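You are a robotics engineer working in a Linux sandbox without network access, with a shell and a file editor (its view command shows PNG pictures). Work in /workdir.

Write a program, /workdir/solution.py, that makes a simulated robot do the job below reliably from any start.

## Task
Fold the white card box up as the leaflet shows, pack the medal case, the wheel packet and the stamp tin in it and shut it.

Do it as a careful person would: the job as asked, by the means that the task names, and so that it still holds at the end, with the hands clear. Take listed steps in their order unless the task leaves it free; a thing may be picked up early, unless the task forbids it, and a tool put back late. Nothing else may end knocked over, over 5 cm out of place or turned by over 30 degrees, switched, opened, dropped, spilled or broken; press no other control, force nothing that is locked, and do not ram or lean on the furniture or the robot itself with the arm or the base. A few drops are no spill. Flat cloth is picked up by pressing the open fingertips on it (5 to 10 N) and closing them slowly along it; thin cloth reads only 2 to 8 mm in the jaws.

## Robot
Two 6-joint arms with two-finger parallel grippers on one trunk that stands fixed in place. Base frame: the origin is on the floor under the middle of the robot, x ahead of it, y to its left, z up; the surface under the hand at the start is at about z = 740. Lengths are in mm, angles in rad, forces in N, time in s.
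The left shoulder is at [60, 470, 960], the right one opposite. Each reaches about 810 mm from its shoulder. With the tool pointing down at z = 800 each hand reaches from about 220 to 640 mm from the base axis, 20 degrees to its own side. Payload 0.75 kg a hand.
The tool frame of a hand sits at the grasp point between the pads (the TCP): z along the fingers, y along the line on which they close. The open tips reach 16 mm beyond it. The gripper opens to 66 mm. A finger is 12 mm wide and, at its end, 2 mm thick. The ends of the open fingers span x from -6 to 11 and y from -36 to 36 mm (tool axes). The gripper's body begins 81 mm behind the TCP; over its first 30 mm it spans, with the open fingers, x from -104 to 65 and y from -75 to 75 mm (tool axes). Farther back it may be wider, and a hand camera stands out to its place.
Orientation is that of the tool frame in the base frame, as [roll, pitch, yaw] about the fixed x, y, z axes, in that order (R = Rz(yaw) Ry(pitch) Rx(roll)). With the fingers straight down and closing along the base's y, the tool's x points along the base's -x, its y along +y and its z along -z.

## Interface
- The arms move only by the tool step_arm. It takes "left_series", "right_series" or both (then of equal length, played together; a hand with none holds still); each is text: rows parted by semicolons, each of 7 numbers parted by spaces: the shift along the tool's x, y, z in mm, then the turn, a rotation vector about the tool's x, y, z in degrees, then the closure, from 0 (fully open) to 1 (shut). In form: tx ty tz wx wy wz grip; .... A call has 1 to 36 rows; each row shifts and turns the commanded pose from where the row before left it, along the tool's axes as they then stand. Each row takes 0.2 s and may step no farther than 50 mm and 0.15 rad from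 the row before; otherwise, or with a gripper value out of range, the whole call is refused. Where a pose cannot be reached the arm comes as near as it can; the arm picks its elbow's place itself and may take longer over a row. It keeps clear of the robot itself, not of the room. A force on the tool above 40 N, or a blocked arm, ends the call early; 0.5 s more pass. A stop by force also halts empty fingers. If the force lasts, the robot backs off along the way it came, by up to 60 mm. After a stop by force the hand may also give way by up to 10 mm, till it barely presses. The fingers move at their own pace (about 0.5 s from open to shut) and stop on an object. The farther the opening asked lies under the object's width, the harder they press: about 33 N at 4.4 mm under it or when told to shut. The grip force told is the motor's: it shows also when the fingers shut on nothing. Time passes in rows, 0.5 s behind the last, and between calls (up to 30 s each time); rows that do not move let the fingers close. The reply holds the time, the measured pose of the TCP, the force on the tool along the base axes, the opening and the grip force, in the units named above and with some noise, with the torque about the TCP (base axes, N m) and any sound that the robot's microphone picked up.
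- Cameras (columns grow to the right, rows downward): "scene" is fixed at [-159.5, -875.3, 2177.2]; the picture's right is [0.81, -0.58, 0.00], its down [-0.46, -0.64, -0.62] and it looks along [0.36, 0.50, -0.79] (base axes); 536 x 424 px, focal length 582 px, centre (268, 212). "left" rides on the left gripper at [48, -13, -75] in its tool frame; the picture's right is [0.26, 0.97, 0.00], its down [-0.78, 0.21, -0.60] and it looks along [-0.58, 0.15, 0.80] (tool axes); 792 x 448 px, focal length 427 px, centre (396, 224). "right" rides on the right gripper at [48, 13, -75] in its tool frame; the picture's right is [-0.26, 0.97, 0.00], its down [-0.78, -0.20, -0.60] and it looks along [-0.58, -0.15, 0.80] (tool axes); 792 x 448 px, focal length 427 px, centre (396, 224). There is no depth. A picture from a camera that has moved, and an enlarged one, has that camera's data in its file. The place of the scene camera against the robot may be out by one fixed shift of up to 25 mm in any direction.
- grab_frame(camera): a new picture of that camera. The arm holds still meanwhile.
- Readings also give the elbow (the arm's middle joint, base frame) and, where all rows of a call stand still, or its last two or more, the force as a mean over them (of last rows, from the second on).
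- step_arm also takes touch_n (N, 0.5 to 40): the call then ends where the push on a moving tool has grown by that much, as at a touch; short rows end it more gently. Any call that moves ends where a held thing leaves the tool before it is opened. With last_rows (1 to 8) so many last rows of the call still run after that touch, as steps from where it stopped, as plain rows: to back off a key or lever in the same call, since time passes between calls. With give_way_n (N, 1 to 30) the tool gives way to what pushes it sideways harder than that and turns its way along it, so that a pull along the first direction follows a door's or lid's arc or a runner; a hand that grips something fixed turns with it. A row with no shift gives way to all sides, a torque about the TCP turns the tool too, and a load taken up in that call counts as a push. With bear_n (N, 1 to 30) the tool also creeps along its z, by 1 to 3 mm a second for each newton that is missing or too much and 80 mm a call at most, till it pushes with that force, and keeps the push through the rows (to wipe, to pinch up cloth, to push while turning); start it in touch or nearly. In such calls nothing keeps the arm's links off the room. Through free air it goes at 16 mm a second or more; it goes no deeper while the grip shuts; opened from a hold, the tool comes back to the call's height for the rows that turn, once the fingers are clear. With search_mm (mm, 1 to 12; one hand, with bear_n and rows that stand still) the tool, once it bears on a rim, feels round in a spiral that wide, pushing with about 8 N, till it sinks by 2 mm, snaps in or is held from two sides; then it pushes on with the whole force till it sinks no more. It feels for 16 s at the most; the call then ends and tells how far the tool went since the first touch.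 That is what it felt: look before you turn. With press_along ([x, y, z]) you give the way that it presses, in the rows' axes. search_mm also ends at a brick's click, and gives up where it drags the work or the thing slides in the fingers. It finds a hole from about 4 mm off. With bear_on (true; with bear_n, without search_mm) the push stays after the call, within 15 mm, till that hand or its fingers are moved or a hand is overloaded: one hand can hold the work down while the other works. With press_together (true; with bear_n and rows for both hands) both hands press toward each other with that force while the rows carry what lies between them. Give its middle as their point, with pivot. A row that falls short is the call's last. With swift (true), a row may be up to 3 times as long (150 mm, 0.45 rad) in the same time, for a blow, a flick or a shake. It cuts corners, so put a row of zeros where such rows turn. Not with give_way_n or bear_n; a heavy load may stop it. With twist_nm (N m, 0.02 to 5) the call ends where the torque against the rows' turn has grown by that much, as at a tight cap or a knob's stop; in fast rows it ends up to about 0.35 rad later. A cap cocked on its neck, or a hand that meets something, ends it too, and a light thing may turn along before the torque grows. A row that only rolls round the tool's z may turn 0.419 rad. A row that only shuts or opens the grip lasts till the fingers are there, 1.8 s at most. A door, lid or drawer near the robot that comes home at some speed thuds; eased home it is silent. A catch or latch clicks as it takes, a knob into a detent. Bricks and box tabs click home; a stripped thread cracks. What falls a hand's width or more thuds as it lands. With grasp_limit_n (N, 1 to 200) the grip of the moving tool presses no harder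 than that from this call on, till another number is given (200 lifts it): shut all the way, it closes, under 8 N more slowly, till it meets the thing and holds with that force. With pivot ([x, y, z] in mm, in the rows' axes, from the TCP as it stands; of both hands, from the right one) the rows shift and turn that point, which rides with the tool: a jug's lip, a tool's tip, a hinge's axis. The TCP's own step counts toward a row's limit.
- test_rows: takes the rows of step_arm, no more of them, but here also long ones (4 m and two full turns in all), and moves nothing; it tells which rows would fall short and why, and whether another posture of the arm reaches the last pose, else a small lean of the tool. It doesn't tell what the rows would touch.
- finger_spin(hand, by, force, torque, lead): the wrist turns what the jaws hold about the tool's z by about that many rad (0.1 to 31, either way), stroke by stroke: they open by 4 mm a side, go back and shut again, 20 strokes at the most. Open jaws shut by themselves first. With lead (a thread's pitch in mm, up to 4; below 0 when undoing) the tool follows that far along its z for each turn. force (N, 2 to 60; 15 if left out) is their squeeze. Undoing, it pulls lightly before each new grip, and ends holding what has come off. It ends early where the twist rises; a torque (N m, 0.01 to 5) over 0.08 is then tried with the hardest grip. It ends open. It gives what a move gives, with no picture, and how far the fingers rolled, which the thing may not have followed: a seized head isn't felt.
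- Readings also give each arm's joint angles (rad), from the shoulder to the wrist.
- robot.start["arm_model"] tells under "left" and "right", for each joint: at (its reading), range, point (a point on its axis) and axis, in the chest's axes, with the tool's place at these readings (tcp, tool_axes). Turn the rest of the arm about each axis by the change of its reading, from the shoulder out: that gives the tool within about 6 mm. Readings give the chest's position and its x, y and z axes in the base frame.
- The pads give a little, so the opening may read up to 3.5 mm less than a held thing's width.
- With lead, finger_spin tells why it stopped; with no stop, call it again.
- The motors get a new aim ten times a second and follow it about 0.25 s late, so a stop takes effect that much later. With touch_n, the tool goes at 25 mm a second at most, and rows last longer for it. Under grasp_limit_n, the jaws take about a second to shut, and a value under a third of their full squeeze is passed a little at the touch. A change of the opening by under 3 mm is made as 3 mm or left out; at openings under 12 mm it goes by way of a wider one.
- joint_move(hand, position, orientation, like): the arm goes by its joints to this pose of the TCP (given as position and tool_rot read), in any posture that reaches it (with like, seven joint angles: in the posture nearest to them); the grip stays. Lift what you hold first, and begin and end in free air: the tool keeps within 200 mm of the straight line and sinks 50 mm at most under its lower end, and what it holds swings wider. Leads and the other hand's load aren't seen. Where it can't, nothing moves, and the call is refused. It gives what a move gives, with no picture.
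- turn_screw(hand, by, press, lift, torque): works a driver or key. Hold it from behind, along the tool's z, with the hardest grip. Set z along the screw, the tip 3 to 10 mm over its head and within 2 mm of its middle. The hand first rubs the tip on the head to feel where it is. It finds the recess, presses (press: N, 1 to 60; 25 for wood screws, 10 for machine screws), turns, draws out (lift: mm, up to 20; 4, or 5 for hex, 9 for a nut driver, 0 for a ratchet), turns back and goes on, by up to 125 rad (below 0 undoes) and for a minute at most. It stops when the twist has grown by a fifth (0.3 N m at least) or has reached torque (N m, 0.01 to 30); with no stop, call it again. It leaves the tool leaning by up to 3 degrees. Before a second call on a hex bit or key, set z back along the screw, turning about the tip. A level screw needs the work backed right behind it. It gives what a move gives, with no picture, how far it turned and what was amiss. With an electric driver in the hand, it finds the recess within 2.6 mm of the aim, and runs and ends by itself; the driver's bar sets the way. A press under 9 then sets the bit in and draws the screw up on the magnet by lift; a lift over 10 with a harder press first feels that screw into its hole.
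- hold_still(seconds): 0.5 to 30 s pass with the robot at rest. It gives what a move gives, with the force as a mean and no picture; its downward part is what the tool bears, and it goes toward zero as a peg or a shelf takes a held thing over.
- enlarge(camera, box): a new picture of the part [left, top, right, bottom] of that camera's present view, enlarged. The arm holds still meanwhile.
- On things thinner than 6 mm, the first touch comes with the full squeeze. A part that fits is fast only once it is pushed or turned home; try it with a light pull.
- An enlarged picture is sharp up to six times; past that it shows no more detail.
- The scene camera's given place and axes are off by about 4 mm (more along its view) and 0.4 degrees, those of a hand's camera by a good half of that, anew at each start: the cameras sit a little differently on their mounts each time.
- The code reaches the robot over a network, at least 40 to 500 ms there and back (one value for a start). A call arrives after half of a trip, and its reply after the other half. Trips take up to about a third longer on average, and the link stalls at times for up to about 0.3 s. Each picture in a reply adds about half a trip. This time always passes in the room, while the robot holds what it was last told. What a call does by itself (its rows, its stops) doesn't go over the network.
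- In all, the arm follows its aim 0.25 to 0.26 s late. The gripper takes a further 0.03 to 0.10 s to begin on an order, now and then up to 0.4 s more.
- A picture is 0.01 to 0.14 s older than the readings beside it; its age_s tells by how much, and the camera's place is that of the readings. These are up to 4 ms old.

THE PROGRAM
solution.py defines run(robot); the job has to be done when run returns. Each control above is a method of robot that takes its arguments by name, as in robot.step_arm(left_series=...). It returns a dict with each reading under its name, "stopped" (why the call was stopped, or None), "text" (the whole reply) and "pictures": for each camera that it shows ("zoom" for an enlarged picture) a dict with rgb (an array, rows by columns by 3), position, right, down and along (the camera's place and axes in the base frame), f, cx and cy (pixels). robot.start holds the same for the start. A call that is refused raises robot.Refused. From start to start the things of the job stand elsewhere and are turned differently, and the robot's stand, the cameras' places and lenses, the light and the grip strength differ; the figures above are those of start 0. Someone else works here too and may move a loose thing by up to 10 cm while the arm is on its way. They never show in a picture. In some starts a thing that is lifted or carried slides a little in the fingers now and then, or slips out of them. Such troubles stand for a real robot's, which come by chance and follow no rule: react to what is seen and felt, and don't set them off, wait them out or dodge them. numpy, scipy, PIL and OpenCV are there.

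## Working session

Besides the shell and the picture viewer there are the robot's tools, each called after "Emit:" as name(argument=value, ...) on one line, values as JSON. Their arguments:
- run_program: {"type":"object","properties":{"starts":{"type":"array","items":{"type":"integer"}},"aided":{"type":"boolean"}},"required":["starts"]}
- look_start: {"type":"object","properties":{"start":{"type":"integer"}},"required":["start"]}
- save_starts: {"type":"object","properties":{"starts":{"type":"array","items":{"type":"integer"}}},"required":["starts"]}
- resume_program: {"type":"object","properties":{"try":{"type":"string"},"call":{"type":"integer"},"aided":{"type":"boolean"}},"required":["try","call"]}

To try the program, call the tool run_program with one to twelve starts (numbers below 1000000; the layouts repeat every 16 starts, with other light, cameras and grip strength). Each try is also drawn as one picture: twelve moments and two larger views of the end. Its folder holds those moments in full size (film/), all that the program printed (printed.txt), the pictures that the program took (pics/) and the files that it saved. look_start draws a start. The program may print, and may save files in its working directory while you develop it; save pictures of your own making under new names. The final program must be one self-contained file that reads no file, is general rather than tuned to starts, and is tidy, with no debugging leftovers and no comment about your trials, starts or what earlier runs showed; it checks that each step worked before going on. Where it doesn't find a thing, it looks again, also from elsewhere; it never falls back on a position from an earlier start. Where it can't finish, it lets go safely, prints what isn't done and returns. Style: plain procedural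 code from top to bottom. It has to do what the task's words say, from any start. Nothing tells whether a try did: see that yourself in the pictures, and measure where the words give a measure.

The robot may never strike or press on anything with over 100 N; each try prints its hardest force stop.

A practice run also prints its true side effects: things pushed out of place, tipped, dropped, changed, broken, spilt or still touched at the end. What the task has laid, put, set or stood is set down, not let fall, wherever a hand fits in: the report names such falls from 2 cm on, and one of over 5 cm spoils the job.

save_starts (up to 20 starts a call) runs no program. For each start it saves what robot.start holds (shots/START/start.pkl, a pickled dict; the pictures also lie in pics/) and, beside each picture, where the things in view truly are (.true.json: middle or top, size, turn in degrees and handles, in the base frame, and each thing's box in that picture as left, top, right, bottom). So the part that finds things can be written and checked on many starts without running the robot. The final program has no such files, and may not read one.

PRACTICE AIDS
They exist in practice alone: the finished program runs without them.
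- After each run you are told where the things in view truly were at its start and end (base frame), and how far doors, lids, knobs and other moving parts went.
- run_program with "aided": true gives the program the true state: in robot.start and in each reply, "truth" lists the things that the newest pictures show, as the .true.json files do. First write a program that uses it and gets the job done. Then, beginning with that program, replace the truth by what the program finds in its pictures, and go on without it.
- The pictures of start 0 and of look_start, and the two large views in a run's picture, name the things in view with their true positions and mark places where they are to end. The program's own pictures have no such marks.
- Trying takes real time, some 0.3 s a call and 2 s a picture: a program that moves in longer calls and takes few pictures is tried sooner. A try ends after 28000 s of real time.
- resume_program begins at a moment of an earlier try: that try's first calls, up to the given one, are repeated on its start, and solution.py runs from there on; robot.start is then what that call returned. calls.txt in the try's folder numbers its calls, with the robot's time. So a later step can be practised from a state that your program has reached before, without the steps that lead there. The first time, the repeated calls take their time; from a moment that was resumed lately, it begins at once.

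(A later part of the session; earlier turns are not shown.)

```bash
cd /workdir; cat src/i_job.py
```

```text
# ---------------------------------------------------------------- folding the box

SIGNS = {'+': 1, '-': -1}
LID_SPOTS = [(0, 190), (30, 190), (-30, 190)]
BASE_SPOTS = [(0, 0), (0, 30), (0, -30), (30, 0), (-30, 0)]


def pry_lid(attempt):
    """Lift the flat lid by pressing a pad against the edge of a wing, and crease it so that it stays off the table."""
    hand, force, top = state['lid hand'], min(10.0 + 1.5 * attempt, 14.0), 68

    def pose(option, angle, out=0.0, height=0.0, inward=0.0, upward=0.0):
        side, T = option
        Q, t = panel_frames({'lid': angle})['lid']
        normal = vec(0.367 * side, 0.93, 0)
        return pad_at(t + Q @ (vec(100 * side, 269.3, -CARD / 2) + out * normal) + height * UP, T, -normal, 30.0,
                      Q @ (upward * UP - inward * normal))

    def plan(side):
        if near_trunk(state['box']):
            return (np.inf,)
        normal = vec(0.367 * side, 0.93, 0)
        along = np.cross(UP, normal)
        Q = rot(np.radians(6) * along)
        options = [(0.1 * abs(tilt) + (2 if side == state['way'] * (-1) ** attempt else 0),
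                    (side, axes(Q @ lean(tilt, along), roll * Q @ normal)))
                   for tilt in range(-20, 21, 10) for roll in (1, -1)]
        options = [each for each in options if inverse(hand, *pose(each[1], top + 2)[:2]) is not None]
        return plan_pair(hand, options, lambda each: [(pose(each, angle), [card_shape({'lid': angle}, NAMES)])
                                                      for angle in (0, 30, 55)], [(33 * side, 108)], [90])

    _, option, hold = arrange(lambda: cheapest(plan(side) for side in (1, -1)))
    travel(hand, pose(option, 0, 10, 90))
    move(hand, pose(option, 0, 10, 12))
    trim(hand)
    press(other_hand(hand), hold, 15)
    move(hand, pose(option, 0, 10), pose(option, 0, 10, upward=-6), step=3)
    # A tip that drags on the table jams, so it comes up to the edge just above where it has felt the table.
    felt = miss(hand)[2]
    move(hand, pose(option, 0, 12, 12), pose(option, 0, 8, felt + 1), pose(option, 0, -2, felt + 1), step=2)
    move_both({hand: [pose(option, 0, 0, felt, inward, -5) for inward in (2, force)],
               **braced(0.5 * force * vec(0.367 * option[0], 0.93, 0))}, step=3)
    move(hand, *[pose(option, angle, inward=force * min(1, 1.6 - angle / 65), upward=min(angle / 15, 1.3))
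                 for angle in (0, 0, 2, 4, 7, 10, *np.linspace(15, top, 9))], step=4)
    wait(20)
    move_both({hand: [pose(option, 0.7 * top, inward=3), pose(option, 0.6 * top, 10), pose(option, 0.6 * top, 25, 40)],
               **braced(NO_PUSH)}, step=4)
    state['folds']['lid'] = 31.0
    unpress()


def crease_lid(attempt):
    """Make the lid stand higher than it does."""
    if not can_carry():
        return pry_lid(attempt)
    top = np.clip(state['folds']['lid'] / 0.6 + 42, 70, 100)
    course = [{}, {'back': 0, 'lid': top, 'flap': state['folds']['flap'] + 5}]
    hand, grip, hold = arrange(lambda: plan_pinch(state['lid hand'], 'flap', [(0, (0, 305), -90)], course, 40,
                                                  [(0, 108), (0, 55)]))
    pinch(hand, grip, 40)
    press(other_hand(hand), hold)
    lead(hand, grip, course[1:])
    wait(20)
    lead(hand, grip, [{'lid': sprung(top) - 5}])
    release(hand, 40)
    unpress()


def rock(hold):
    """Press the creased lid flat, which tips the rest of the blank up so that its panels can be pinched."""
    press(state['lid hand'], hold, 16, 60)
    state['folds'].update(rocked(13))
    look([state['front hand']])
    if state['folds']['tilt'] < 8:
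        unpress()
        look()
        crease_lid(0)
        raise Trouble('the blank does not tip up')


def roll_side(sign):
    """Fold a side wall up and over by turning the wrist, with its front ear for a handle."""
    side, top = 'side' + sign, 155
    choices = [(0.3 * (15 - turn), (116 * SIGNS[sign], -118), 90 + turn * SIGNS[sign]) for turn in (15, 8, 0)]
    course = [rocked(13), {**rocked(22), 'front ear' + sign: 0}, {side: top}]
    hand, grip, hold = arrange(lambda: plan_pinch(state['front hand'], 'front ear' + sign, choices, course, 60,
                                                  LID_SPOTS))
    rock(hold)
    pinch(hand, grip, 60)
    lead(hand, grip, course[1:])
    wait(25)
    lead(hand, grip, [{side: 100}, {side: sprung(top), **rocked(17)}])
    release(hand)
    state['folds'][side] = 82.0
    unpress()


def raise_side(sign, attempt):
    if state['folds']['side' + sign] < 50:
        return roll_side(sign)
    push_panel('side' + sign, 146, [(126 * SIGNS[sign], y) for y in (0, -40, 40)],
               [(-40 * SIGNS[sign], y) for y in (0, 45, -45)] + [(0, 55), (0, -55)], 3, 30)


def fold_ear(name, attempt):
    side, end = SIGNS[name[-1]], -1 if name.startswith('front') else 1
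    push_panel(name, min(156 + 6 * attempt, 166), [(97 * side, 125.5 * end - 2.5)],
               [(-20 * side, -20 * end), (20 * side, -45 * end), (-40 * side, 30 * end), (-40 * side, -45 * end)], 1, 25)


def straighten_side(sign, attempt):
    push_panel('side' + sign, 96 + 2 * attempt, [(126 * SIGNS[sign], y) for y in (0, -40, 40)],
               [(-30 * SIGNS[sign], y) for y in (0, 45, -45)] + [(0, 45), (0, -45)], 3, 10 + 10 * min(attempt, 2))


def crease_front(attempt):
    """Pinch the inner wall so deep that its own crease stays flat, and crease the top and the foot of the front wall."""
    choices = [(0.2 * abs(turn), (0, -131), 90 + turn) for turn in range(-30, 31, 15)]
    rolled, lifted = {'front': 6, 'top': 122}, {'front': 66, 'top': 62}
    course = [rocked(13), {'tilt': 0, 'lid': 20, 'front': 8, 'top': 50, 'inner': 0}, rolled, lifted]

    def plan():
        first = plan_pinch(state['front hand'], 'top', choices, course[:1], 60, LID_SPOTS)
        second = plan_pinch(state['front hand'], 'top', choices, course, 60)
        third = plan_pinch(state['front hand'], 'top', [(0, *second[2][1:3])] if second[2] else [],
                           [rolled, lifted], 0, [(0, 108), (0, 60)])
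        return max(first[0], second[0], third[0]), *second[1:3], first[3], third[3]

    hand, grip, lid_hold, back_hold = arrange(plan)
    rock(lid_hold)
    pinch(hand, grip, 60)
    tilt = state['folds']['tilt']
    unpress()
    state['folds']['tilt'] = tilt
    lead(hand, grip, course[1:2])
    press(state['lid hand'], back_hold)
    lead(hand, grip, [rolled], lambda folds: -3 * UP)
    wait(25)
    move_both(braced(-3 * Y))
    lead(hand, grip, [lifted], lambda folds: 6 * Y)
    wait(20)
    lead(hand, grip, [{'front': 36, 'top': 66}])
    move_both(braced(NO_PUSH))
    release(hand)
    unpress()


def front_axes(tilt):
    return axes(lean(tilt, Y), state['way'] * Y)


def front_pad(angle, radius, push):
    """The outer pad of the open hand pushing on the front wall."""
    Q, t = panel_frames({'front': angle})['front']
    return pad_at(t + Q @ vec(0, -81.5 - radius, -CARD / 2), front_axes(50), Y, 66.0, push * Q[:, 2])


def tuck_pose(dip, height):
    """The outer tip on the front wall at this height, the inner one on the inner wall, which dips below level."""
    a = np.radians(dip)
    y, z = 8.3 + 33 * np.cos(a) + 1.5 * np.sin(a), 49.5 - height - 33 * np.sin(a) + 1.5 * np.cos(a)
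    return pad_at(vec(0, -83, height), front_axes(np.degrees(np.arctan2(z, y))), Y, np.hypot(y, z), 3 * Y)


def astride(y, z, tilt, opening, down=0.0):
    """The hand astride the front wall."""
    T = front_axes(tilt)
    return at(vec(0, y, z) - 3.5 * T[:, 0], T, opening, -down * UP)


def tuck_front(attempt):
    """Raise the front wall, roll the inner wall over the ears and squeeze its tabs into their slots."""
    hand, start = state['front hand'], state['folds']['front']
    rolled = start > 75 and state['folds']['top'] + state['folds']['inner'] > 145
    shapes = [card_shape({'front': 90, 'top': 90, 'inner': 90}, NAMES)]

    def steps(_):
        return [(pose, shapes) for pose in (front_pad(min(start, 80) - 10, 40, 0), tuck_pose(-25, 26),
                                            astride(-79, 17, -14, 30))]

    hold = arrange(lambda: plan_pair(hand, [(0, 'astride')], steps, [(0, 42), (0, 48)]))[2]
    press(other_hand(hand), hold, 18)
    if rolled:
        travel(hand, astride(-66, 100, 0, 54))
        trim(hand)
        move(hand, astride(-66, 22, 0, 54), astride(-75, 20, 0, 14), step=5, loose=True)
    else:
        first = front_pad(min(start, 80) - 10, 40, 0)
        outside = (first[0] - 30 * box_frame(state['box'])[0] @ Y, *first[1:])
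        travel(hand, raised(outside, 70))
        move(hand, outside, first, step=6)
        trim(hand)
        rising = [front_pad(a, r, (a - 30) / 20) for a, r in ((35, 37), (45, 37), (55, 37), (65, 37), (75, 37),
                                                              (83, 35), (89, 32)) if a > min(start, 80)]
        extra = follow(hand, rising, 8)
        tucking = [tuck_pose(*each) for each in ((-25, 26), (-10, 26), (5, 25), (20, 24), (35, 23), (48, 22))]
        extra = follow(hand, [pad_at(vec(0, -83, 27), front_axes(52), Y, 66.0, 3 * Y), *tucking], 12, extra)
        move(hand, (*tucking[-1][:2], 14.0, tucking[-1][3] + extra), loose=True)
        wait(1)
    state['folds'].update(front=90.0, top=90.0, inner=90.0)
    state['clicked'] = False
    move(hand, astride(-75, 20, 0, 28), step=3, loose=True)
    for tilt in (-12, -16, -20):
        move(hand, astride(-79, 17, -14, 30, 2), step=3, loose=True)
        move(hand, astride(-79, 17, -14, 0, 2), loose=True)
        # Rocking the squeezing hand upright lifts the tabs over the base; rocking it back draws them into the slots.
        move(hand, astride(-79, 17, -8, 0, 2), astride(-77.5, 17, -2, 0, 2), astride(-77, 17, 2, 0, 2), step=2, loose=True)
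        move(hand, *[astride(-78 + 0.25 * each, 17, each, 0, 8) for each in (-3, -7, tilt)], step=1.5, loose=True)
        state['locked'] = state['clicked']
        move(hand, astride(-75, 20, 0, 28), step=3, loose=True)
        if state['locked']:
            break
    move(hand, astride(-75, 100, 0, 34), loose=True)
    if not state['locked']:
        state['folds'].update(front=54.0, top=75.0, inner=35.0)
    unpress()


def set_walls():
    """See to it that all four ears are folded in and both side walls stand upright."""
    folds = lambda name: state['folds'][name]
    for name in NAMES[3:7]:
        insist('fold the ears in', lambda k: fold_ear(name, k), lambda: folds(name) > 80)
    for sign in '+-+':
        insist('set the side walls upright', lambda k: straighten_side(sign, k), lambda: folds('side' + sign) > 79, 2, False)


def lock_front(attempt):
    if state['folds']['top'] + state['folds']['inner'] < 50:
        return crease_front(attempt)
    set_walls()
    tuck_front(attempt)


def roll_wing(sign, attempt):
    """Fold a wing of the lid over by turning the wrist."""
    if state['folds']['lid'] + state['folds']['back'] < 15:
        return crease_lid(attempt)
    name, top, lid = 'wing' + sign, 112, state['folds']['lid']
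    choices = [(0.2 * abs(15 - turn), (108 * SIGNS[sign], 248), -90 - turn * SIGNS[sign]) for turn in (0, 15, 30)]
    course = [{}, {'lid': 44}, {name: top}]
    hand, grip, hold = arrange(lambda: plan_pinch(state['lid hand'], name, choices, course, 40, BASE_SPOTS))
    press(other_hand(hand), hold)
    pinch(hand, grip, 40)
    lead(hand, grip, course[1:])
    wait(15)
    lead(hand, grip, [{name: sprung(top)}, {'lid': max(lid, 27)}])
    release(hand)
    unpress()


def fold_flap(attempt, spots=BASE_SPOTS):
    """Pinch the flap and fold it so far that it will spring against the front wall from inside."""
    if not can_carry():
        return crease_lid(attempt)
    top = 108 + 8 * attempt if state['folds']['flap'] < 62 else 25
    course = [{}, {'back': 0, 'lid': 7, 'flap': top}]
    choices = [(0.2 * abs(turn), (0, 306), turn - 90) for turn in range(-30, 31, 15)]
    hand, grip, hold = arrange(lambda: plan_pinch(state['lid hand'], 'flap', choices, course, 40, spots))
    press(other_hand(hand), hold)
    pinch(hand, grip, 40)
    lead(hand, grip, course[1:])
    wait(25)
    lead(hand, grip, [{'flap': 62, 'lid': 11}])
    release(hand)
    unpress()


def press_wing(sign, attempt):
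    """Press a wing down on the lid, which sinks to the table under it."""
    lid = state['folds']['lid']
    push_panel('wing' + sign, min(154 + 4 * attempt, 162), [(112 * SIGNS[sign], y) for y in (195, 182, 210)], BASE_SPOTS,
               4 + attempt, 25, lambda angle: {'back': 0, 'lid': np.interp(angle, (80, 112), (lid, 0))})
    state['folds']['lid'] = min(lid, 8)


def crease_back(attempt, spots=((0, 52), (0, 40))):
    """Draw the lid up by its flap, keeping it taut so that the back wall folds and the lid stays straight."""
    top = min(82 + 4 * attempt, 88)
    course = [{}, {'back': 25, 'lid': 10}, {'back': top, 'lid': 6, 'flap': state['folds']['flap'] - 14}]
    choices = [(0.2 * abs(turn), (0, 303), turn - 90) for turn in range(-30, 31, 15)]
    hand, grip, hold = arrange(lambda: plan_pinch(state['lid hand'], 'flap', choices, course, 40, spots))
    press(other_hand(hand), hold, 17)
    pinch(hand, grip, 40)
    lead(hand, grip, course[1:], lambda folds: -9 * min(1, folds['back'] / 20) * lean(90 - folds['back'] - 10, -Y))
    wait(25)
    lead(hand, grip, [{'back': sprung(top - 15), 'lid': 15, 'flap': state['folds']['flap'] + 4}])
    release(hand)
    unpress()


def fold_box():
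    folds = lambda name: state['folds'][name]
    goal = work_places()[0]
    clear_way(goal)
    insist('lift the lid off the table', crease_lid, lambda: folds('lid') > 24, 8)
    insist('draw the blank near', lambda k: shift_box(goal), lambda: np.abs(rim(goal) - rim(state['box'])).max() < 25,
           1, False, None)
    for sign in SIGNS:
        insist('raise the side walls', lambda k: raise_side(sign, k), lambda: folds('side' + sign) > 65)
    set_walls()
    insist('crease the front wall', crease_front, lambda: folds('front') > 22 and folds('top') + folds('inner') > 50, 2, False)
    insist('lock the front wall', lock_front, lambda: state['locked'], 5)
    for sign in SIGNS:
        insist('fold the wings up', lambda k: roll_wing(sign, k), lambda: folds('wing' + sign) > 48)
    insist('fold the flap', fold_flap, lambda: 48 < folds('flap') < 78, 2, False)
    for sign in SIGNS:
        insist('fold the wings in', lambda k: press_wing(sign, k), lambda: folds('wing' + sign) > 87, 2, False)
    insist('raise the back wall', crease_back, lambda: folds('back') > 32, 3, False)


# ---------------------------------------------------------------- packing and shutting

SLOTS = {'medal case': (42, -23), 'wheel packet': (-22, 31), 'stamp tin': (-31, -26)}
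FREE_FLOOR = [(50, 35), (45, 22), (58, 45)]


def floor_spot(x, y):
    """A spot of the packing plan, which is laid in the box so that each good is on the side that it comes from."""
    return state['way'] * x, state['way'] * state['wheel side'] * y + 2


def slot(name):
    R, origin = box_frame(state['box'])
    return np.append(origin + R @ vec(*floor_spot(*SLOTS[name]), CARD), state['box'][2])


def plan_packing():
    """The cost of the hardest of the moves that pack the box and shut it."""
    before, cost = dict(state['goods']), plan_shutting()[0]
    for name in GOODS:
        cost = max(cost, plan_good(name, slot(name))[0]) if cost < np.inf else cost
        state['goods'][name] = slot(name)
    state['goods'] = before
    return (cost,)


def closing_pose(back, lid, forth=0.0, down=0.0, off=0.0):
    """The upper tip of the open hand on the lid's outer face, the lower one no nearer than the back wall."""
    Q, t = panel_frames({'back': back, 'lid': lid})['lid']
    point = t + Q @ vec(0, 129.7 + 52, -2.5 - off)
    tilt = min(62, np.degrees(np.arccos(np.clip((83.5 - point[1]) / 66, 0, 1))))
    T = axes(lean(tilt, -Y), state['way'] * Y)
    return at(point + 33 * state['way'] * T[:, 1] - 3.5 * T[:, 0], T, 66.0, -forth * Y - down * UP)


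def front_tip(y, z, tilt, forth=0.0, down=0.0):
    T = front_axes(tilt)
    return at(vec(0, y - 2, z) - 3.5 * T[:, 0], T, 0.0, forth * Y - down * UP)


def under_lid():
    """The open hand just off the lid's outer face, with its lower tip clear of the table."""
    return closing_pose(max(state['folds']['back'], 37), 15, off=10)


def behind_lid(height):
    """The open hand well behind the back wall, from where it can reach in under the lid."""
    p, *rest = under_lid()
    return p + box_frame(state['box'])[0] @ vec(0, 105 - state['folds']['back'] / 3, height), *rest


def plan_shutting():
    pusher = (behind_lid(50), under_lid(), closing_pose(90, 28), closing_pose(90, 92), backed(closing_pose(90, 60), 60))
    stop = (front_tip(-135, 110, 40), front_tip(-83, 42, 45), front_tip(-70, 56, 34))
    return (max(judge(state[hand], [(pose, []) for pose in poses])[0]
                for hand, poses in (('lid hand', pusher), ('front hand', stop))),)


def swing_lid(pusher, stop):
    """One hand swings the back wall up and then the lid over, while the other keeps the box in place."""
    travel(stop, front_tip(-130, 90, 45))
    move(stop, front_tip(-92, 42, 45))
    trim(stop)
    move(stop, front_tip(-83, 42, 45))
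    travel(pusher, behind_lid(50))
    move(pusher, behind_lid(15), under_lid())
    trim(pusher)
    move(pusher, closing_pose(52, 15), closing_pose(70, 18, 1, 1), step=4)
    move_both({pusher: [closing_pose(90, 28, 3, 2)], stop: [front_tip(-83, 42, 45, 3, 1)]}, step=4)
    move(pusher, closing_pose(90, 45, 3, 3), closing_pose(90, 60, 2, 3), step=3)


def tuck_flap(pusher, guide):
    """One hand folds the flap in behind the front wall, while the other presses the lid home."""
    move_both({pusher: [closing_pose(90, 60, 0, 3)],
               guide: [front_tip(-88, 42, 45), front_tip(-110, 56, 36), front_tip(-110, 88, 34)]}, step=4)
    held = 69 + np.clip(miss(pusher)[2], -9, 3)
    move(pusher, closing_pose(90, held, 0, 3), step=3)
    move_both({pusher: [closing_pose(90, held, 2, 3)],
               guide: [front_tip(-88, 87, 34), front_tip(-78, 80, 34, 2), front_tip(-66, 75, 34, 4)]}, step=3)
    # The flap rubs on the guiding finger, which keeps its distance from the pushing hand as the box slides with that.
    for y, down in ((-69, 6), (-71, 10), (-72, 14)):
        y += np.clip(miss(pusher)[1], -10, 10)
        move_both({pusher: [closing_pose(90, 81, 2, down)], guide: [front_tip(y, 56, 34, 4)]}, step=3)
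        if miss(pusher)[2] < 2:
            break
    move_both({pusher: [closing_pose(90, 84, 0, down)], guide: [front_tip(y - 12, 56, 34), front_tip(-100, 66, 36)]}, step=2)
    move(pusher, closing_pose(90, 92, 0, 10), step=3)
    if miss(pusher)[2] < 7:
        wait(20)
        state['folds'].update(back=90.0, lid=90.0, flap=90.0)
    else:
        state['folds'].update(SPRUNG_OPEN)
    move_both({pusher: [closing_pose(90, 60), backed(closing_pose(90, 60), 60)],
               guide: [backed(front_tip(-100, 66, 36), 60)]}, step=4)


def insist(what, action, done, tries=4, needed=True, check=look):
    """Do an action, which is told how often it was tried before, until done says that it has worked."""
    for attempt in range(tries):
        if done():
            return
        try:
            action(attempt)
            if check:
                check()
        except (Trouble, state['robot'].Refused) as trouble:
            print('Trying to %s: %s.' % (what, trouble))
            let_go()
            look()
    if needed and not done():
        raise Failure('could not %s' % what)


def pack_box():
    set_down = []

    def make_ready(attempt):
        for name in GOODS:
            draw_out(name)
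        arrange(plan_packing)

    def pack(name, attempt):
        if attempt:
            recover_good(name)
        if in_box(name) and plan_good(name, slot(name))[0] > EASY:
            draw_good(name, slot(name))
            look()
        move_good(name, slot(name))
        set_down.append(name)

    insist('set the box within reach', make_ready, lambda: plan_packing()[0] < EASY + 6, 3, False, None)
    for name in GOODS:
        insist('pack the ' + name, lambda k: pack(name, k), lambda: name in set_down and overhang(name) < 0, 5, False)
        if not in_box(name):
            raise Failure('could not pack the ' + name)


def is_shut():
    """Whether the newest views show the lid down and the goods hidden; its print is as blue as the medal case."""
    return state['folds']['back'] + state['folds']['lid'] > 175 \
        and all(find_good(view, name)[1] < 0.6 for view in state['views'] for name in ('wheel packet', 'stamp tin'))


def shut_lid(attempt):
    """Shut the lid, or first crease its flap or the back wall again where that has been flattened."""
    spots = [floor_spot(x, y) for x, y in FREE_FLOOR]
    if attempt % 4 and state['folds']['flap'] < 38:
        return fold_flap(0, spots)
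    if state['folds']['back'] < 26:
        return crease_back(1, spots)
    if plan_shutting()[0] > EASY + 8:
        arrange(plan_shutting)
    swing_lid(state['lid hand'], state['front hand'])
    tuck_flap(state['lid hand'], state['front hand'])


def shut_box():
    insist('shut the lid', shut_lid, is_shut, 8)


def run(robot):
    parts = [(survey, 'finding the things'), (fold_box, 'folding the box'), (pack_box, 'packing the goods'),
             (shut_box, 'shutting the box')]
    begin(robot)
    try:
        while parts:
            parts[0][0]()
            parts.pop(0)
    except (Failure, Trouble, robot.Refused) as reason:
        print('Stopped: %s. Not done: %s.' % (reason, ', '.join(what for _, what in parts)))
        let_go()
    try:
        park(*HANDS)
    except (Trouble, robot.Refused) as reason:
        print('The hands are not parked: %s.' % reason)
```

```bash
cd /workdir; cp solution_101.py solution.py; sed -n 250,529p src/h_skills.py
```

```text
        if option is None:
            raise Trouble('the %s is out of reach' % name)
        grip, end = option
        park(other_hand(hand))
        travel(hand, grasp_pose(place, grip, 66, 100))
        move(hand, grasp_pose(place, grip, 66, 36))
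        trim(hand)
        seek_good(name, [take_view(hand)])
        seen = state['goods'][name]
        turn = wrap((seen[3] - place[3]) * symmetry(name)) / symmetry(name)
        if np.linalg.norm((seen - place)[:2]) < 25 and abs(turn) < 0.25:
            place = vec(*seen[:3], place[3] + turn)
            move(hand, grasp_pose(place, grip, 66, 24), grasp_pose(place, grip, 66), step=4)
            grasp(hand, name, GOODS[name][1])
            return hand, grip, place, end
    raise Trouble('the %s does not stay in its place' % name)


def carry_good(hand, name, Q, middle, end):
    """Carry the grasped good, which has these axes and this middle, to above the pose end, no higher than need be."""
    (p0, R0, *_), (p1, R1, *_) = pose_aimed(hand), end
    turns = np.linspace(inverse(hand, p0, R0, strict=False), inverse(hand, p1, R1, strict=False), 25)
    poses = [(p, forward(hand, q)[1], 0.0, NO_PUSH) for p, q in zip(np.linspace(p0, p1, 25), turns)]
    shapes, size = [card_shape({})], GOODS[name]
    lattice = np.array([[x, y, 0] for x in np.linspace(-0.5, 0.5, 7) for y in np.linspace(-0.5, 0.5, 4)])
    held = (middle - 5 * UP + lattice * size @ Q.T - p0) @ R0

    def lack(pose):
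        q = inverse(hand, *pose[:2])
        load = np.c_[pose[0] + held @ pose[1].T, np.full(len(held), 9.0)]
        return 999 if q is None else tightness(np.vstack([load, balls(hand, q, size[1])]), shapes)

    heights = [min(range(16, 260, 10), key=lambda height: lack(raised(pose, height)) + 0.01 * height) for pose in poses]
    way = [raised(pose, max(heights[max(0, k - 1):k + 2])) for k, pose in enumerate(poses)]
    move(hand, way[0], step=6)
    move(hand, *way[1:], step=14)


def move_good(name, goal):
    """Pick a good up and set it down at the place goal."""
    hand, grip, start, end = pick(name, goal)
    del state['goods'][name]
    try:
        pose = grasp_pose(end, grip, 0)
        carry_good(hand, name, *good_frame(name, start), pose)
        trim(hand)
        expected = end + np.append(pose_now(hand)[0] - pose[0], 0)
        seen, quality = find_good(take_view(hand), name, expected[2])
        if quality > 0.7 and np.linalg.norm((seen - expected)[:2]) < 35:
            end = end - np.append((seen - expected)[:2], [0, 0])
        move(hand, (vec(*grasp_pose(end, grip, 0)[0][:2], pose_aimed(hand)[0][2]), *pose[1:]))
        move(hand, grasp_pose(end, grip, 0, 10), step=6)
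        trim(hand)
        move(hand, grasp_pose(end, grip, 0), step=3)
        move(hand, grasp_pose(end, grip, GOODS[name][1] + 6), loose=True)
        move(hand, grasp_pose(end, grip, GOODS[name][1] + 6, 75), loose=True, grasp_limit_n=200)
    finally:
        state['goods'][name] = vec(*tips(pose_now(hand))[:2], goal[2], end[3])
    seek_good(name, [take_view(hand)])


def free_spots(name, goal):
    """Spots on the table for a good, the best first, that are off the box's way to the place goal."""
    spots, others = state['table'], [each[:3] for other, each in state['goods'].items() if other != name]
    spots = spots[np.abs(cdist(spots, [shoulder(hand) for hand in HANDS]).min(1) - 440) < 130]
    room = np.min([way_gaps(spots, goal).clip(0, 80), cdist(spots, others).min(1) - 35]
                  + [gaps(spots, Q[None], t[None], *span)[:, 0] - 20 for Q, t, *span in state['leaflet']], axis=0)
    order = np.argsort(0.04 * np.linalg.norm(spots - state['goods'][name][:3], axis=1) - room)
    return spots[order[room[order] > 50]]


def plan_righting(hand, name, Q, middle, spots):
    """Plan to grasp a good across any two faces and to put it at one of the spots, flat or so that it tips over flat."""
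    size, normal, shapes, options = GOODS[name], Q[:, 2] * np.copysign(1, Q[2, 2]), [card_shape({})], []
    for k, roll, tilt in product(np.flatnonzero(size < 60), (1, -1), range(-45, 46, 15)):
        if abs(Q[2, k]) > 0.8:
            continue
        T = axes(Q[2, k] * Q[:, k] - UP, roll * Q[:, k]) @ rot_y(np.radians(tilt))
        reach = (11 - 0.35 / np.max(np.abs(T[:, 2] @ Q) / size) - TIP) * T[:, 2] - 3 * T[:, 0]
        righted = rot((np.arccos(min(1, normal[2])) - 0.85 * (k == 2)) * unit(np.cross(normal + 1e-6 * X, UP)))
        for turn, spot in product(range(0, 360, 45), spots[spots[:, 1] * SIDE[hand] > 0][:40:8]):
            E = rot_z(np.radians(turn)) @ righted
            end = spot + (np.abs(E @ Q)[2] @ size / 2 + 1) * UP + E @ reach
            options.append((8 * abs(Q[2, k]) + 0.05 * abs(tilt) + 2 * (k == 2),
                            (size[k], (middle + reach, T, min(66, size[k] + 14), NO_PUSH), (end, E @ T, size[k] + 6, NO_PUSH))))
    return plan_pair(hand, options, lambda each: [(raised(each[k], height), shapes)
                                                  for k, height in ((1, 0), (1, 70), (2, 70), (2, 0))], ())


def recover_good(name):
    """Look for a good that has left the fingers, and lay it on the table if it lies askew or on top of something."""
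    views = views_round(state['goods'][name][:3])
    Q, middle = find_fallen(views, name) or (np.eye(3), np.zeros(3))
    if block_corners(name, Q, middle)[:, 2].max() < TABLE + GOODS[name][2] + 12:
        return seek_good(name, views)
    spots = free_spots(name, state['box'])
    del state['goods'][name]
    try:
        _, hand, option, _ = cheapest(plan_righting(each, name, Q, middle, spots) for each in HANDS)
        if option is None:
            raise Trouble('the %s is out of reach' % name)
        width, start, end = option
        park(other_hand(hand))
        travel(hand, raised(backed(start, 40), 70))
        move(hand, backed(start, 40))
        trim(hand)
        move(hand, start, step=4)
        grasp(hand, name, width)
        carry_good(hand, name, Q, middle, end)
        move(hand, backed(end, 0, 0.0), step=4)
        release(hand, end[2])
        move(hand, raised(pose_aimed(hand), 30), grasp_limit_n=200)
        middle = tips(end)
    finally:
        state['goods'][name] = vec(*middle[:2], TABLE, 0)
    seek_good(name)


# ---------------------------------------------------------------- moving the box

RIM = np.array([[side * x, y, CARD] for side in (1, -1) for x, y in ((85, -190), (135, -140), (135, 135), (122, 260),
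                                                                     (65, 325))])


def places_between(start, goal, count):
    return start + np.outer(np.linspace(0, 1, count), np.append((goal - start)[:2], wrap(goal[2] - start[2])))


def rim(box):
    R, origin = box_frame(box)
    return origin + RIM @ R.T


def near_trunk(box):
    """Whether a panel that rises at this place could meet the robot's trunk."""
    return rim(box)[:, 0].min() < PLATFORM[3][0] + 15


def room_for(box):
    """Whether the box would lie on the table, and off the trunk and the leaflet, at this place."""
    R, origin = box_frame(box)
    return not near_trunk(box) and cdist(origin + np.outer((-110, 0, 190), R @ Y), state['table']).min(1).max() < 45 \
        and all(gaps(rim(box), Q[None], t[None], *span).min() > 25 for Q, t, *span in state['leaflet'])


def work_places(turning=True):
    """Places for the box, turned anew or as it is, the handiest first."""
    way = state['way']
    turns = np.radians(np.arange(-24, 25, 12)) if turning else [wrap(state['box'][2] - np.arccos(way))]
    places = sorted(((x, y, turn) for x in range(335, 490 if turning else 540, 25) for y in range(-155, 95, 35)
                     for turn in turns), key=lambda each: np.linalg.norm((each - vec(410, -50, 0)) * [1, 0.5, 150]))
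    places = [vec(x, way * y, wrap(turn + np.arccos(way))) for x, y, turn in places]
    return [place for place in places if room_for(place)] or [state['box']]


def way_gaps(points, goal):
    """How far points lie from the card's way to the place goal, and from where a hand works before its front there."""
    before = goal - 110 * box_frame(goal)[0] @ Y
    return np.min([card_gaps(points, box) for box in (*places_between(state['box'], goal, 6), before)], axis=0)


def overhang(name):
    """How far a good juts out of the space that the lid's wings and flap leave in the box."""
    R, origin = box_frame(state['box'])
    corners = (good_corners(name, state['goods'][name]) - origin) @ R
    return np.max(np.abs(corners[:, :2] - [0, 4]) - [77.5, 71])


def in_box(name):
    return state['locked'] and overhang(name) < 12


def clear_way(goal):
    """Put aside the goods that lie where the box is to go."""
    def put_aside(name, attempt):
        if attempt:
            recover_good(name)
        draw_out(name)
        for spot in free_spots(name, goal):
            if plan_good(name, np.append(spot, 0))[0] < EASY:
                return move_good(name, np.append(spot, 0))

    for name in GOODS:
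        insist('put the %s aside' % name, lambda k: put_aside(name, k),
               lambda: in_box(name) or way_gaps(good_corners(name, state['goods'][name]), goal).min() > 12, 3, False, None)


def can_carry():
    """Whether the flap stands high enough to be pinched."""
    Q, t = panel_frames(state['folds'])['flap']
    return (Q @ vec(0, 305, 0) + t)[2] > (16 if state['folds']['flap'] > 35 else 28)


def carried(pose, box):
    """A pose as it would be if the box took the hand along to the place box."""
    (R0, origin0), (R1, origin1) = box_frame(state['box']), box_frame(box)
    return origin1 + R1 @ R0.T @ (pose[0] - origin0), R1 @ R0.T @ pose[1], pose[2], pose[3]


def plan_carry(goal):
    """The grip on the flap by which the box can be drawn to the place goal, or None."""
    options = [(0.1 * abs(turn), ('flap', (0, 305), turn - 90, roll)) for turn in range(-45, 46, 15) for roll in (1, -1)]
    return choose(state['lid hand'], options,
                  lambda grip: [(carried(backed(pinch_pose(grip, {}), distance, 40), box), [])
                                for box in places_between(state['box'], goal, 3) for distance in (0, 75)])[1]


def carry_box(goal):
    """Pinch the flap and draw the box over the table to the place goal."""
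    hand, grip = state['lid hand'], plan_carry(goal)
    if grip is None:
        raise Trouble('the flap is out of reach')
    pinch(hand, grip, 40)
    move(hand, *[carried(pinch_pose(grip, {}), box) for box in places_between(state['box'], goal, 7)])
    for name in filter(in_box, GOODS):
        place = state['goods'][name]
        p, R, *_ = carried((place[:3], rot_z(place[3]), 0.0, NO_PUSH), goal)
        state['goods'][name] = np.append(p, rot_vector(R)[2])
    state['box'] = goal
    release(hand, 40)


def slide_box(goal):
    """Press on the flat blank and slide it over the table to the place goal; it keeps its yaw."""
    end = vec(*goal[:2], state['box'][2])
    options = [(0.02 * abs(y - 40) + 0.04 * tilt, ((0, y), axes(lean(tilt, level(heading)), level(heading + 90)), 56.0))
               for y in (-40, 40, 180) for tilt in (10, 25) for heading in range(0, 360, 30)]

    def steps(hold):
        return [(carried(hold_pose(hold, height), box), []) for box in (state['box'], end) for height in (CARD, 110)]

    _, hand, hold, _ = cheapest(plan_pair(each, options, steps, ()) for each in HANDS)
    if hold is None:
        raise Trouble('the blank is out of reach')
    park(other_hand(hand))
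    press(hand, hold, 8)
    way = np.append((end - state['box'])[:2], 0)
    drawing = (*state['hold'][:3], 4 * way / max(10, np.linalg.norm(way)) - 8 * UP)
    state['hold'] = carried(state['hold'], end)
    move(hand, drawing, carried(drawing, end), state['hold'], step=5)
    state['box'] = end
    unpress()


def shift_box(goal):
    """Bring the box to the place goal."""
    clear_way(goal)
    if can_carry():
        carry_box(goal)
    else:
        slide_box(goal)
    look()


def better_place(plan, bound):
    """A place for the box at which a plan costs less than bound, or None."""
    here, goal = state['box'], None
    for k, place in enumerate(work_places(can_carry())[:120]):
        if bound < EASY - 6 + 0.1 * k:
            break
        state['box'] = place
        cost = plan()[0] + 0.05 * k
        state['box'] = here
        if cost < bound and (not can_carry() or plan_carry(place)):
            goal, bound = place, cost
    return goal


def arrange(plan):
    """Make a plan, which gives its cost first; where that is high, first move the box to where it is lower."""
    best = plan()
    for _ in range(2 if can_carry() else 4):
        goal = better_place(plan, best[0] - 6) if best[0] > EASY else None
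        if goal is None:
            break
        shift_box(goal)
        best = plan()
    if best[0] == np.inf:
        raise Trouble('the hands cannot get at the card')
    return best[1:]
```

```bash
cd /workdir; cat src/g_look.py; cat tool/x_drop.py; cat runs/105_start109/brief.txt | head -80
```

```text
# ---------------------------------------------------------------- looking


def camera_pose(hand, target, distance, heading, tilt, roll=0.0):
    """Pose that aims the hand's camera at target; the fingers lean by tilt toward heading (rad)."""
    R = rot_z(heading) @ rot_y(-tilt) @ rot_z(roll) @ axes(-UP, Y)
    s = SIDE[hand]
    return target - R @ (distance * vec(-0.58, 0.15 * s, 0.80) + vec(48, -13 * s, -75)), R, 66.0, NO_PUSH


def aim_camera(hand, target, distance, heading):
    """Bring the hand's camera to look down at target, as nearly toward heading as it can."""
    options = [(6 * abs(turn) + 10 * abs(tilt + 0.05) + 0.04 * farther, (distance + farther, heading + turn, tilt))
               for turn in np.arange(-1.5, 1.6, 0.25) for tilt in (-0.35, -0.2, -0.05, 0.1, 0.25)
               for farther in (0, 50, 100)]
    shapes = [card_shape({})]
    option = choose(hand, options, lambda each: [(raised(camera_pose(hand, target, *each), height), shapes)
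                                                 for height in (0, -35)], body_now(other_hand(hand)))[1]
    if option is None:
        park(hand)
    else:
        travel(hand, camera_pose(hand, target, *option))


def view_of(hand, target, distance, askew=0.0):
    """A picture of target by a hand's camera, from the side of that hand's shoulder."""
    way = target - shoulder(hand)
    aim_camera(hand, target, distance, np.arctan2(way[1], way[0]) + askew)
    wait(0.5)
    return take_view(hand)


def views_round(target):
    """Pictures of target from three sides by each hand that is near enough."""
    views = []
    for hand in HANDS:
        if target[1] * SIDE[hand] > -200:
            park(other_hand(hand))
            views += [view_of(hand, target + 20 * UP, 300, askew) for askew in (-0.9, 0, 0.9)]
    return views


def zoomed_scene(scene, centre, radius):
    """An enlarged scene picture of the space round centre."""
    uv = project(view_camera(scene), centre + radius * np.array([level(a) for a in range(0, 360, 30)]))
    low, high = np.maximum(uv.min(0), 0), np.minimum(uv.max(0), scene['rgb'].shape[1::-1])
    return take_view('scene', [int(v) for v in (*low, *high)])


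def calibration_pose(hand, taken, rng):
    """A pose that shows the blank from a posture as unlike those already taken as may be."""
    R, origin = box_frame(state['box'])
    options = []
    for tries in range(6000):
        target = origin + R @ vec(rng.uniform(-40, 40), rng.uniform(-60, 200), 0)
        pose = camera_pose(hand, target, rng.uniform(260, 400 + tries / 30), rng.uniform(-np.pi, np.pi),
                           rng.uniform(0, 0.8), rng.uniform(-np.pi, np.pi))
        (x, y, z), q = pose[0], inverse(hand, *pose[:2])
        if q is not None and q[4] > 0.35 and abs(q[3]) < 1.2 and abs(q[5]) < 2.3 and z > 880 and 270 < x < 470 \
                and SIDE[hand] * y > -150 and (pose[1] @ vec(-0.58, 0, 0.8))[2] < -0.72 + tries / 40000:
            unlike = min((np.linalg.norm((q - other) * [2, 2, 2, 1.5, 1.5, 0.7]) for other in taken), default=z)
            options.append((unlike, pose))
            if len(options) == 25:
                break
    if not options:
        raise Trouble('the %s hand cannot see the blank' % hand)
    return max(options, key=lambda each: each[0])[1]


def find_blank():
    """Find the flat blank in the scene picture, with the arms in other places if they hide it."""
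    best = (0.0,)
    for x, y in ((330, 450), (250, 680), (300, 220)):
        for hand in HANDS:
            travel(hand, (vec(x, y * SIDE[hand], 1010), axes(-UP, Y), 66.0, NO_PUSH))
        scene = take_view('scene')
        box, score = search_blank(scene)
        best = max(best, (score, box, scene), key=lambda each: each[0])
        if score > 0.55:
            break
    if best[0] < 0.25:
        raise Trouble('the blank is not to be seen')
    state['box'] = best[1]
    R, origin = box_frame(state['box'])
    return best[2], zoomed_scene(best[2], origin + R @ vec(0, 68, 0), 280)


def calibrate(again=2):
    """Find the errors of the cameras and of the joint readings from views of the flat blank; gives these views."""
    views, rng = list(find_blank()), np.random.default_rng(0)
    ties = [tie for tie in [match_flat(views[1], state['box'], 0.008)] if tie]
    for hand in HANDS:
        park(other_hand(hand))
        taken, matched = [], 0
        while matched < 7 and len(taken) < 12:
            travel(hand, calibration_pose(hand, taken, rng))
            taken.append(state['aim'][hand])
            wait(0.5)
            views.append(take_view(hand))
            tie = match_flat(views[-1], state['box'], 0.16 if matched < 2 else 0.06)
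            if tie and adjust(ties + [tie]):
                ties.append(tie)
                matched += 1
                state['aim'] = {each: joints_now(each) for each in HANDS}
        if matched < 6 and again:
            return calibrate(again - 1)
        if matched < 4:
            raise Trouble('the %s camera does not make out the blank' % hand)
    return views


def seek_good(name, views=()):
    """Find a good in these views, or else by looking where it last lay and then all over the table."""
    last = state['goods'].get(name)
    targets = ([] if last is None else [last[:3]]) + [vec(x, y, TABLE) for x in (470, 340, 600)
                                                      for y in (-400, 400, -150, 150)]
    best = max((find_good(view, name) for view in views), key=lambda each: each[1], default=(None, 0.0))
    if best[0] is not None:
        targets.insert(0, best[0][:3])
    enough = 0.8
    while targets and best[1] < enough:
        target, enough = targets.pop(0), max(0.6, enough - 0.05)
        hand = 'left' if target[1] > 0 else 'right'
        park(other_hand(hand))
        place, quality = find_good(view_of(hand, target, 360), name)
        if quality > best[1] + 0.02:
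            best = place, quality
            targets.insert(0, place[:3])
    if best[1] < 0.45:
        raise Trouble('the %s is not to be seen' % name)
    state['goods'][name] = best[0]


def survey():
    """Calibrate, and find the blank, the leaflet, the goods and the free table."""
    views = calibrate()
    for hand in HANDS[::-1]:
        views += [view_of(hand, vec(x, y * SIDE[hand], TABLE), 450) for x, y in ((600, 110), (500, 450))]
    state['sight'] = {hand: past_fingers([view for view in views if view['name'] == hand]) for hand in HANDS}
    state['leaflet'] = find_leaflet(views)
    for name in GOODS:
        seek_good(name, views[-4:] + views[:1])
    state['table'] = find_table(views)
    state['way'], state['wheel side'] = np.sign([np.cos(state['box'][2]), state['goods']['wheel packet'][1]])
    state['lid hand'], state['front hand'] = HANDS[::int(state['way'])]


def look(hands=None, again=2):
    """Measure anew where the box is and how it is folded, each camera taking in as much as fits from its own end."""
    R, origin = box_frame(state['box'])
    corners = np.vstack([PANELS[name][3] @ Q[:, :2].T + t for name, (Q, t) in panel_frames(state['folds']).items()])
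    hands = hands or (state['lid hand'], state['front hand'])
    for hand in hands:
        way, askew = (1, 0.35) if hand == state['front hand'] else (-1, 0.1)
        near = corners[way * corners[:, 1] < np.min(way * corners[:, 1]) + 410]
        spread = near @ vec(0, 0.84 * way, 0.54)
        aim_camera(hand, origin + R @ ((near[spread.argmin()] + near[spread.argmax()]) * [0, 0.5, 0.5]),
                   max(380, 0.95 * np.ptp(spread) + 90), state['box'][2] + way * np.pi / 2 - askew * SIDE[hand])
    if state['adrift'] and not state['holder']:
        anchor()
    wait(0.5)
    state['views'] = [take_view(hand) for hand in hands]
    fit_box(state['views'])
    if again and np.linalg.norm(state['box'][:2] - origin[:2]) > 35:
        look(hands, again - 1)
_begin2=begin
def begin(robot):
    _begin2(robot); anchor(); state['table']=state['table']
_carry2=carry_good; _move2=move
def carry_good(hand,name,Q,middle,end):
    global move
    off=DBG['drops'].pop(name[0],None)
    if off is None: return _carry2(hand,name,Q,middle,end)
    def cut(h,*poses,**k):
        if len(poses)<5: return _move2(h,*poses,**k)
        R,o=box_frame(state['box']); d=lambda p:np.max(np.abs((tips(p)-o)@R)[:2]-(86,80))-off
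        n=next((i for i,p in enumerate(poses) if d(p)<0),len(poses)-1); a,b=poses[n-1],poses[n]; s=np.clip(d(a)/(d(a)-d(b)),0,1)
        last=(a[0]+s*(b[0]-a[0]),b[1],0.,NO_PUSH)
        _move2(h,*poses[:n],last,**k); _move2(h,backed(last,0,66),loose=True); wait(1); raise Trouble('DROPPED')
    move=cut
    try: _carry2(hand,name,Q,middle,end)
    finally: move=_move2
_look2=look
def look(*a,**k):
    _look2(*a,**k)
    cv2.imwrite('f_%04d.jpg'%state['reply']['clock'],state['views'][-1]['rgb'][20:400,200:600,::-1].astype('u1'))

_ff=find_fallen
def find_fallen(views,name):
    r=_ff(views,name); t=state['reply']['clock']
    pickle.dump({'views':[slim(v) for v in views],'name':name,**{k:state[k] for k in('errors','box','folds','sight','goods','table','leaflet','way')}},open('fallen_%04d.pkl'%t,'wb'))
    if r: print(' fallen',r[1].round(),'slopes',np.degrees(np.arcsin(r[0][2])).round(),end=' ')
    return r
#22 pack the medal case t=1752   (medal case off [-4.  1.  0.])Trying to pack the medal case: DROPPED.
  > x=382 y=24 yaw=-12 TRUE l:15
 fallen [442. -38. 797.] slopes [ 3.  5. 84.]   (medal case off [  2.   2. -12.])  > be+=90 TRUE be+:95
#23 pack the wheel packet t=1931 Trying to pack the wheel packet: DROPPED.
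  > b=7 w+=86 fl=47 be+=95 TRUE fl:51
 fallen [318. 129. 766.] slopes [ 0. 80. 10.] Trying to pack the wheel packet: the fingers do not hold the wheel packet.
  > b=1 l=20 TRUE fl:51 l:8 b:10 box [ 3. -0.  1.]
 fallen [317. 130. 765.] slopes [ 1. 83.  7.] Trying to pack the wheel packet: the fingers do not hold the wheel packet.
  > x=378 TRUE fl:51 l:8 b:9
 fallen [317. 132. 766.] slopes [ -0. -86.   4.]   (wheel packet off [ 7.  7. 13.])  (wheel packet off [18. -6.  0.])Trying to pack the wheel packet: the fingers do not hold the wheel packet.
  > w-=15 x=711 y=-91 yaw=-2 TRUE be-:77 w-:93 l:6 box [ 299. -435.   15.]
  > b=83 l=0 w+=10 w-=0 fl=-7 be-=1 x=714 y=-129 yaw=2 TRUE b:0 be-:77 w+:88 l:6 box [ 302. -473.   18.]
  > l=5 fl=0 y=-141 TRUE be-:77 b:0 box [ 301. -485.   17.]
 fallen [372. 456. 764.] slopes [-1. 87. -2.]   (wheel packet off [10.  2. -0.])Trying to pack the wheel packet: the wheel packet is out of reach.
  >  TRUE be-:76 b:0 box [ 273. -448.   25.]
Stopped: could not pack the wheel packet. Not done: packing the goods, shutting the box.
end t=2466 real 1136
```

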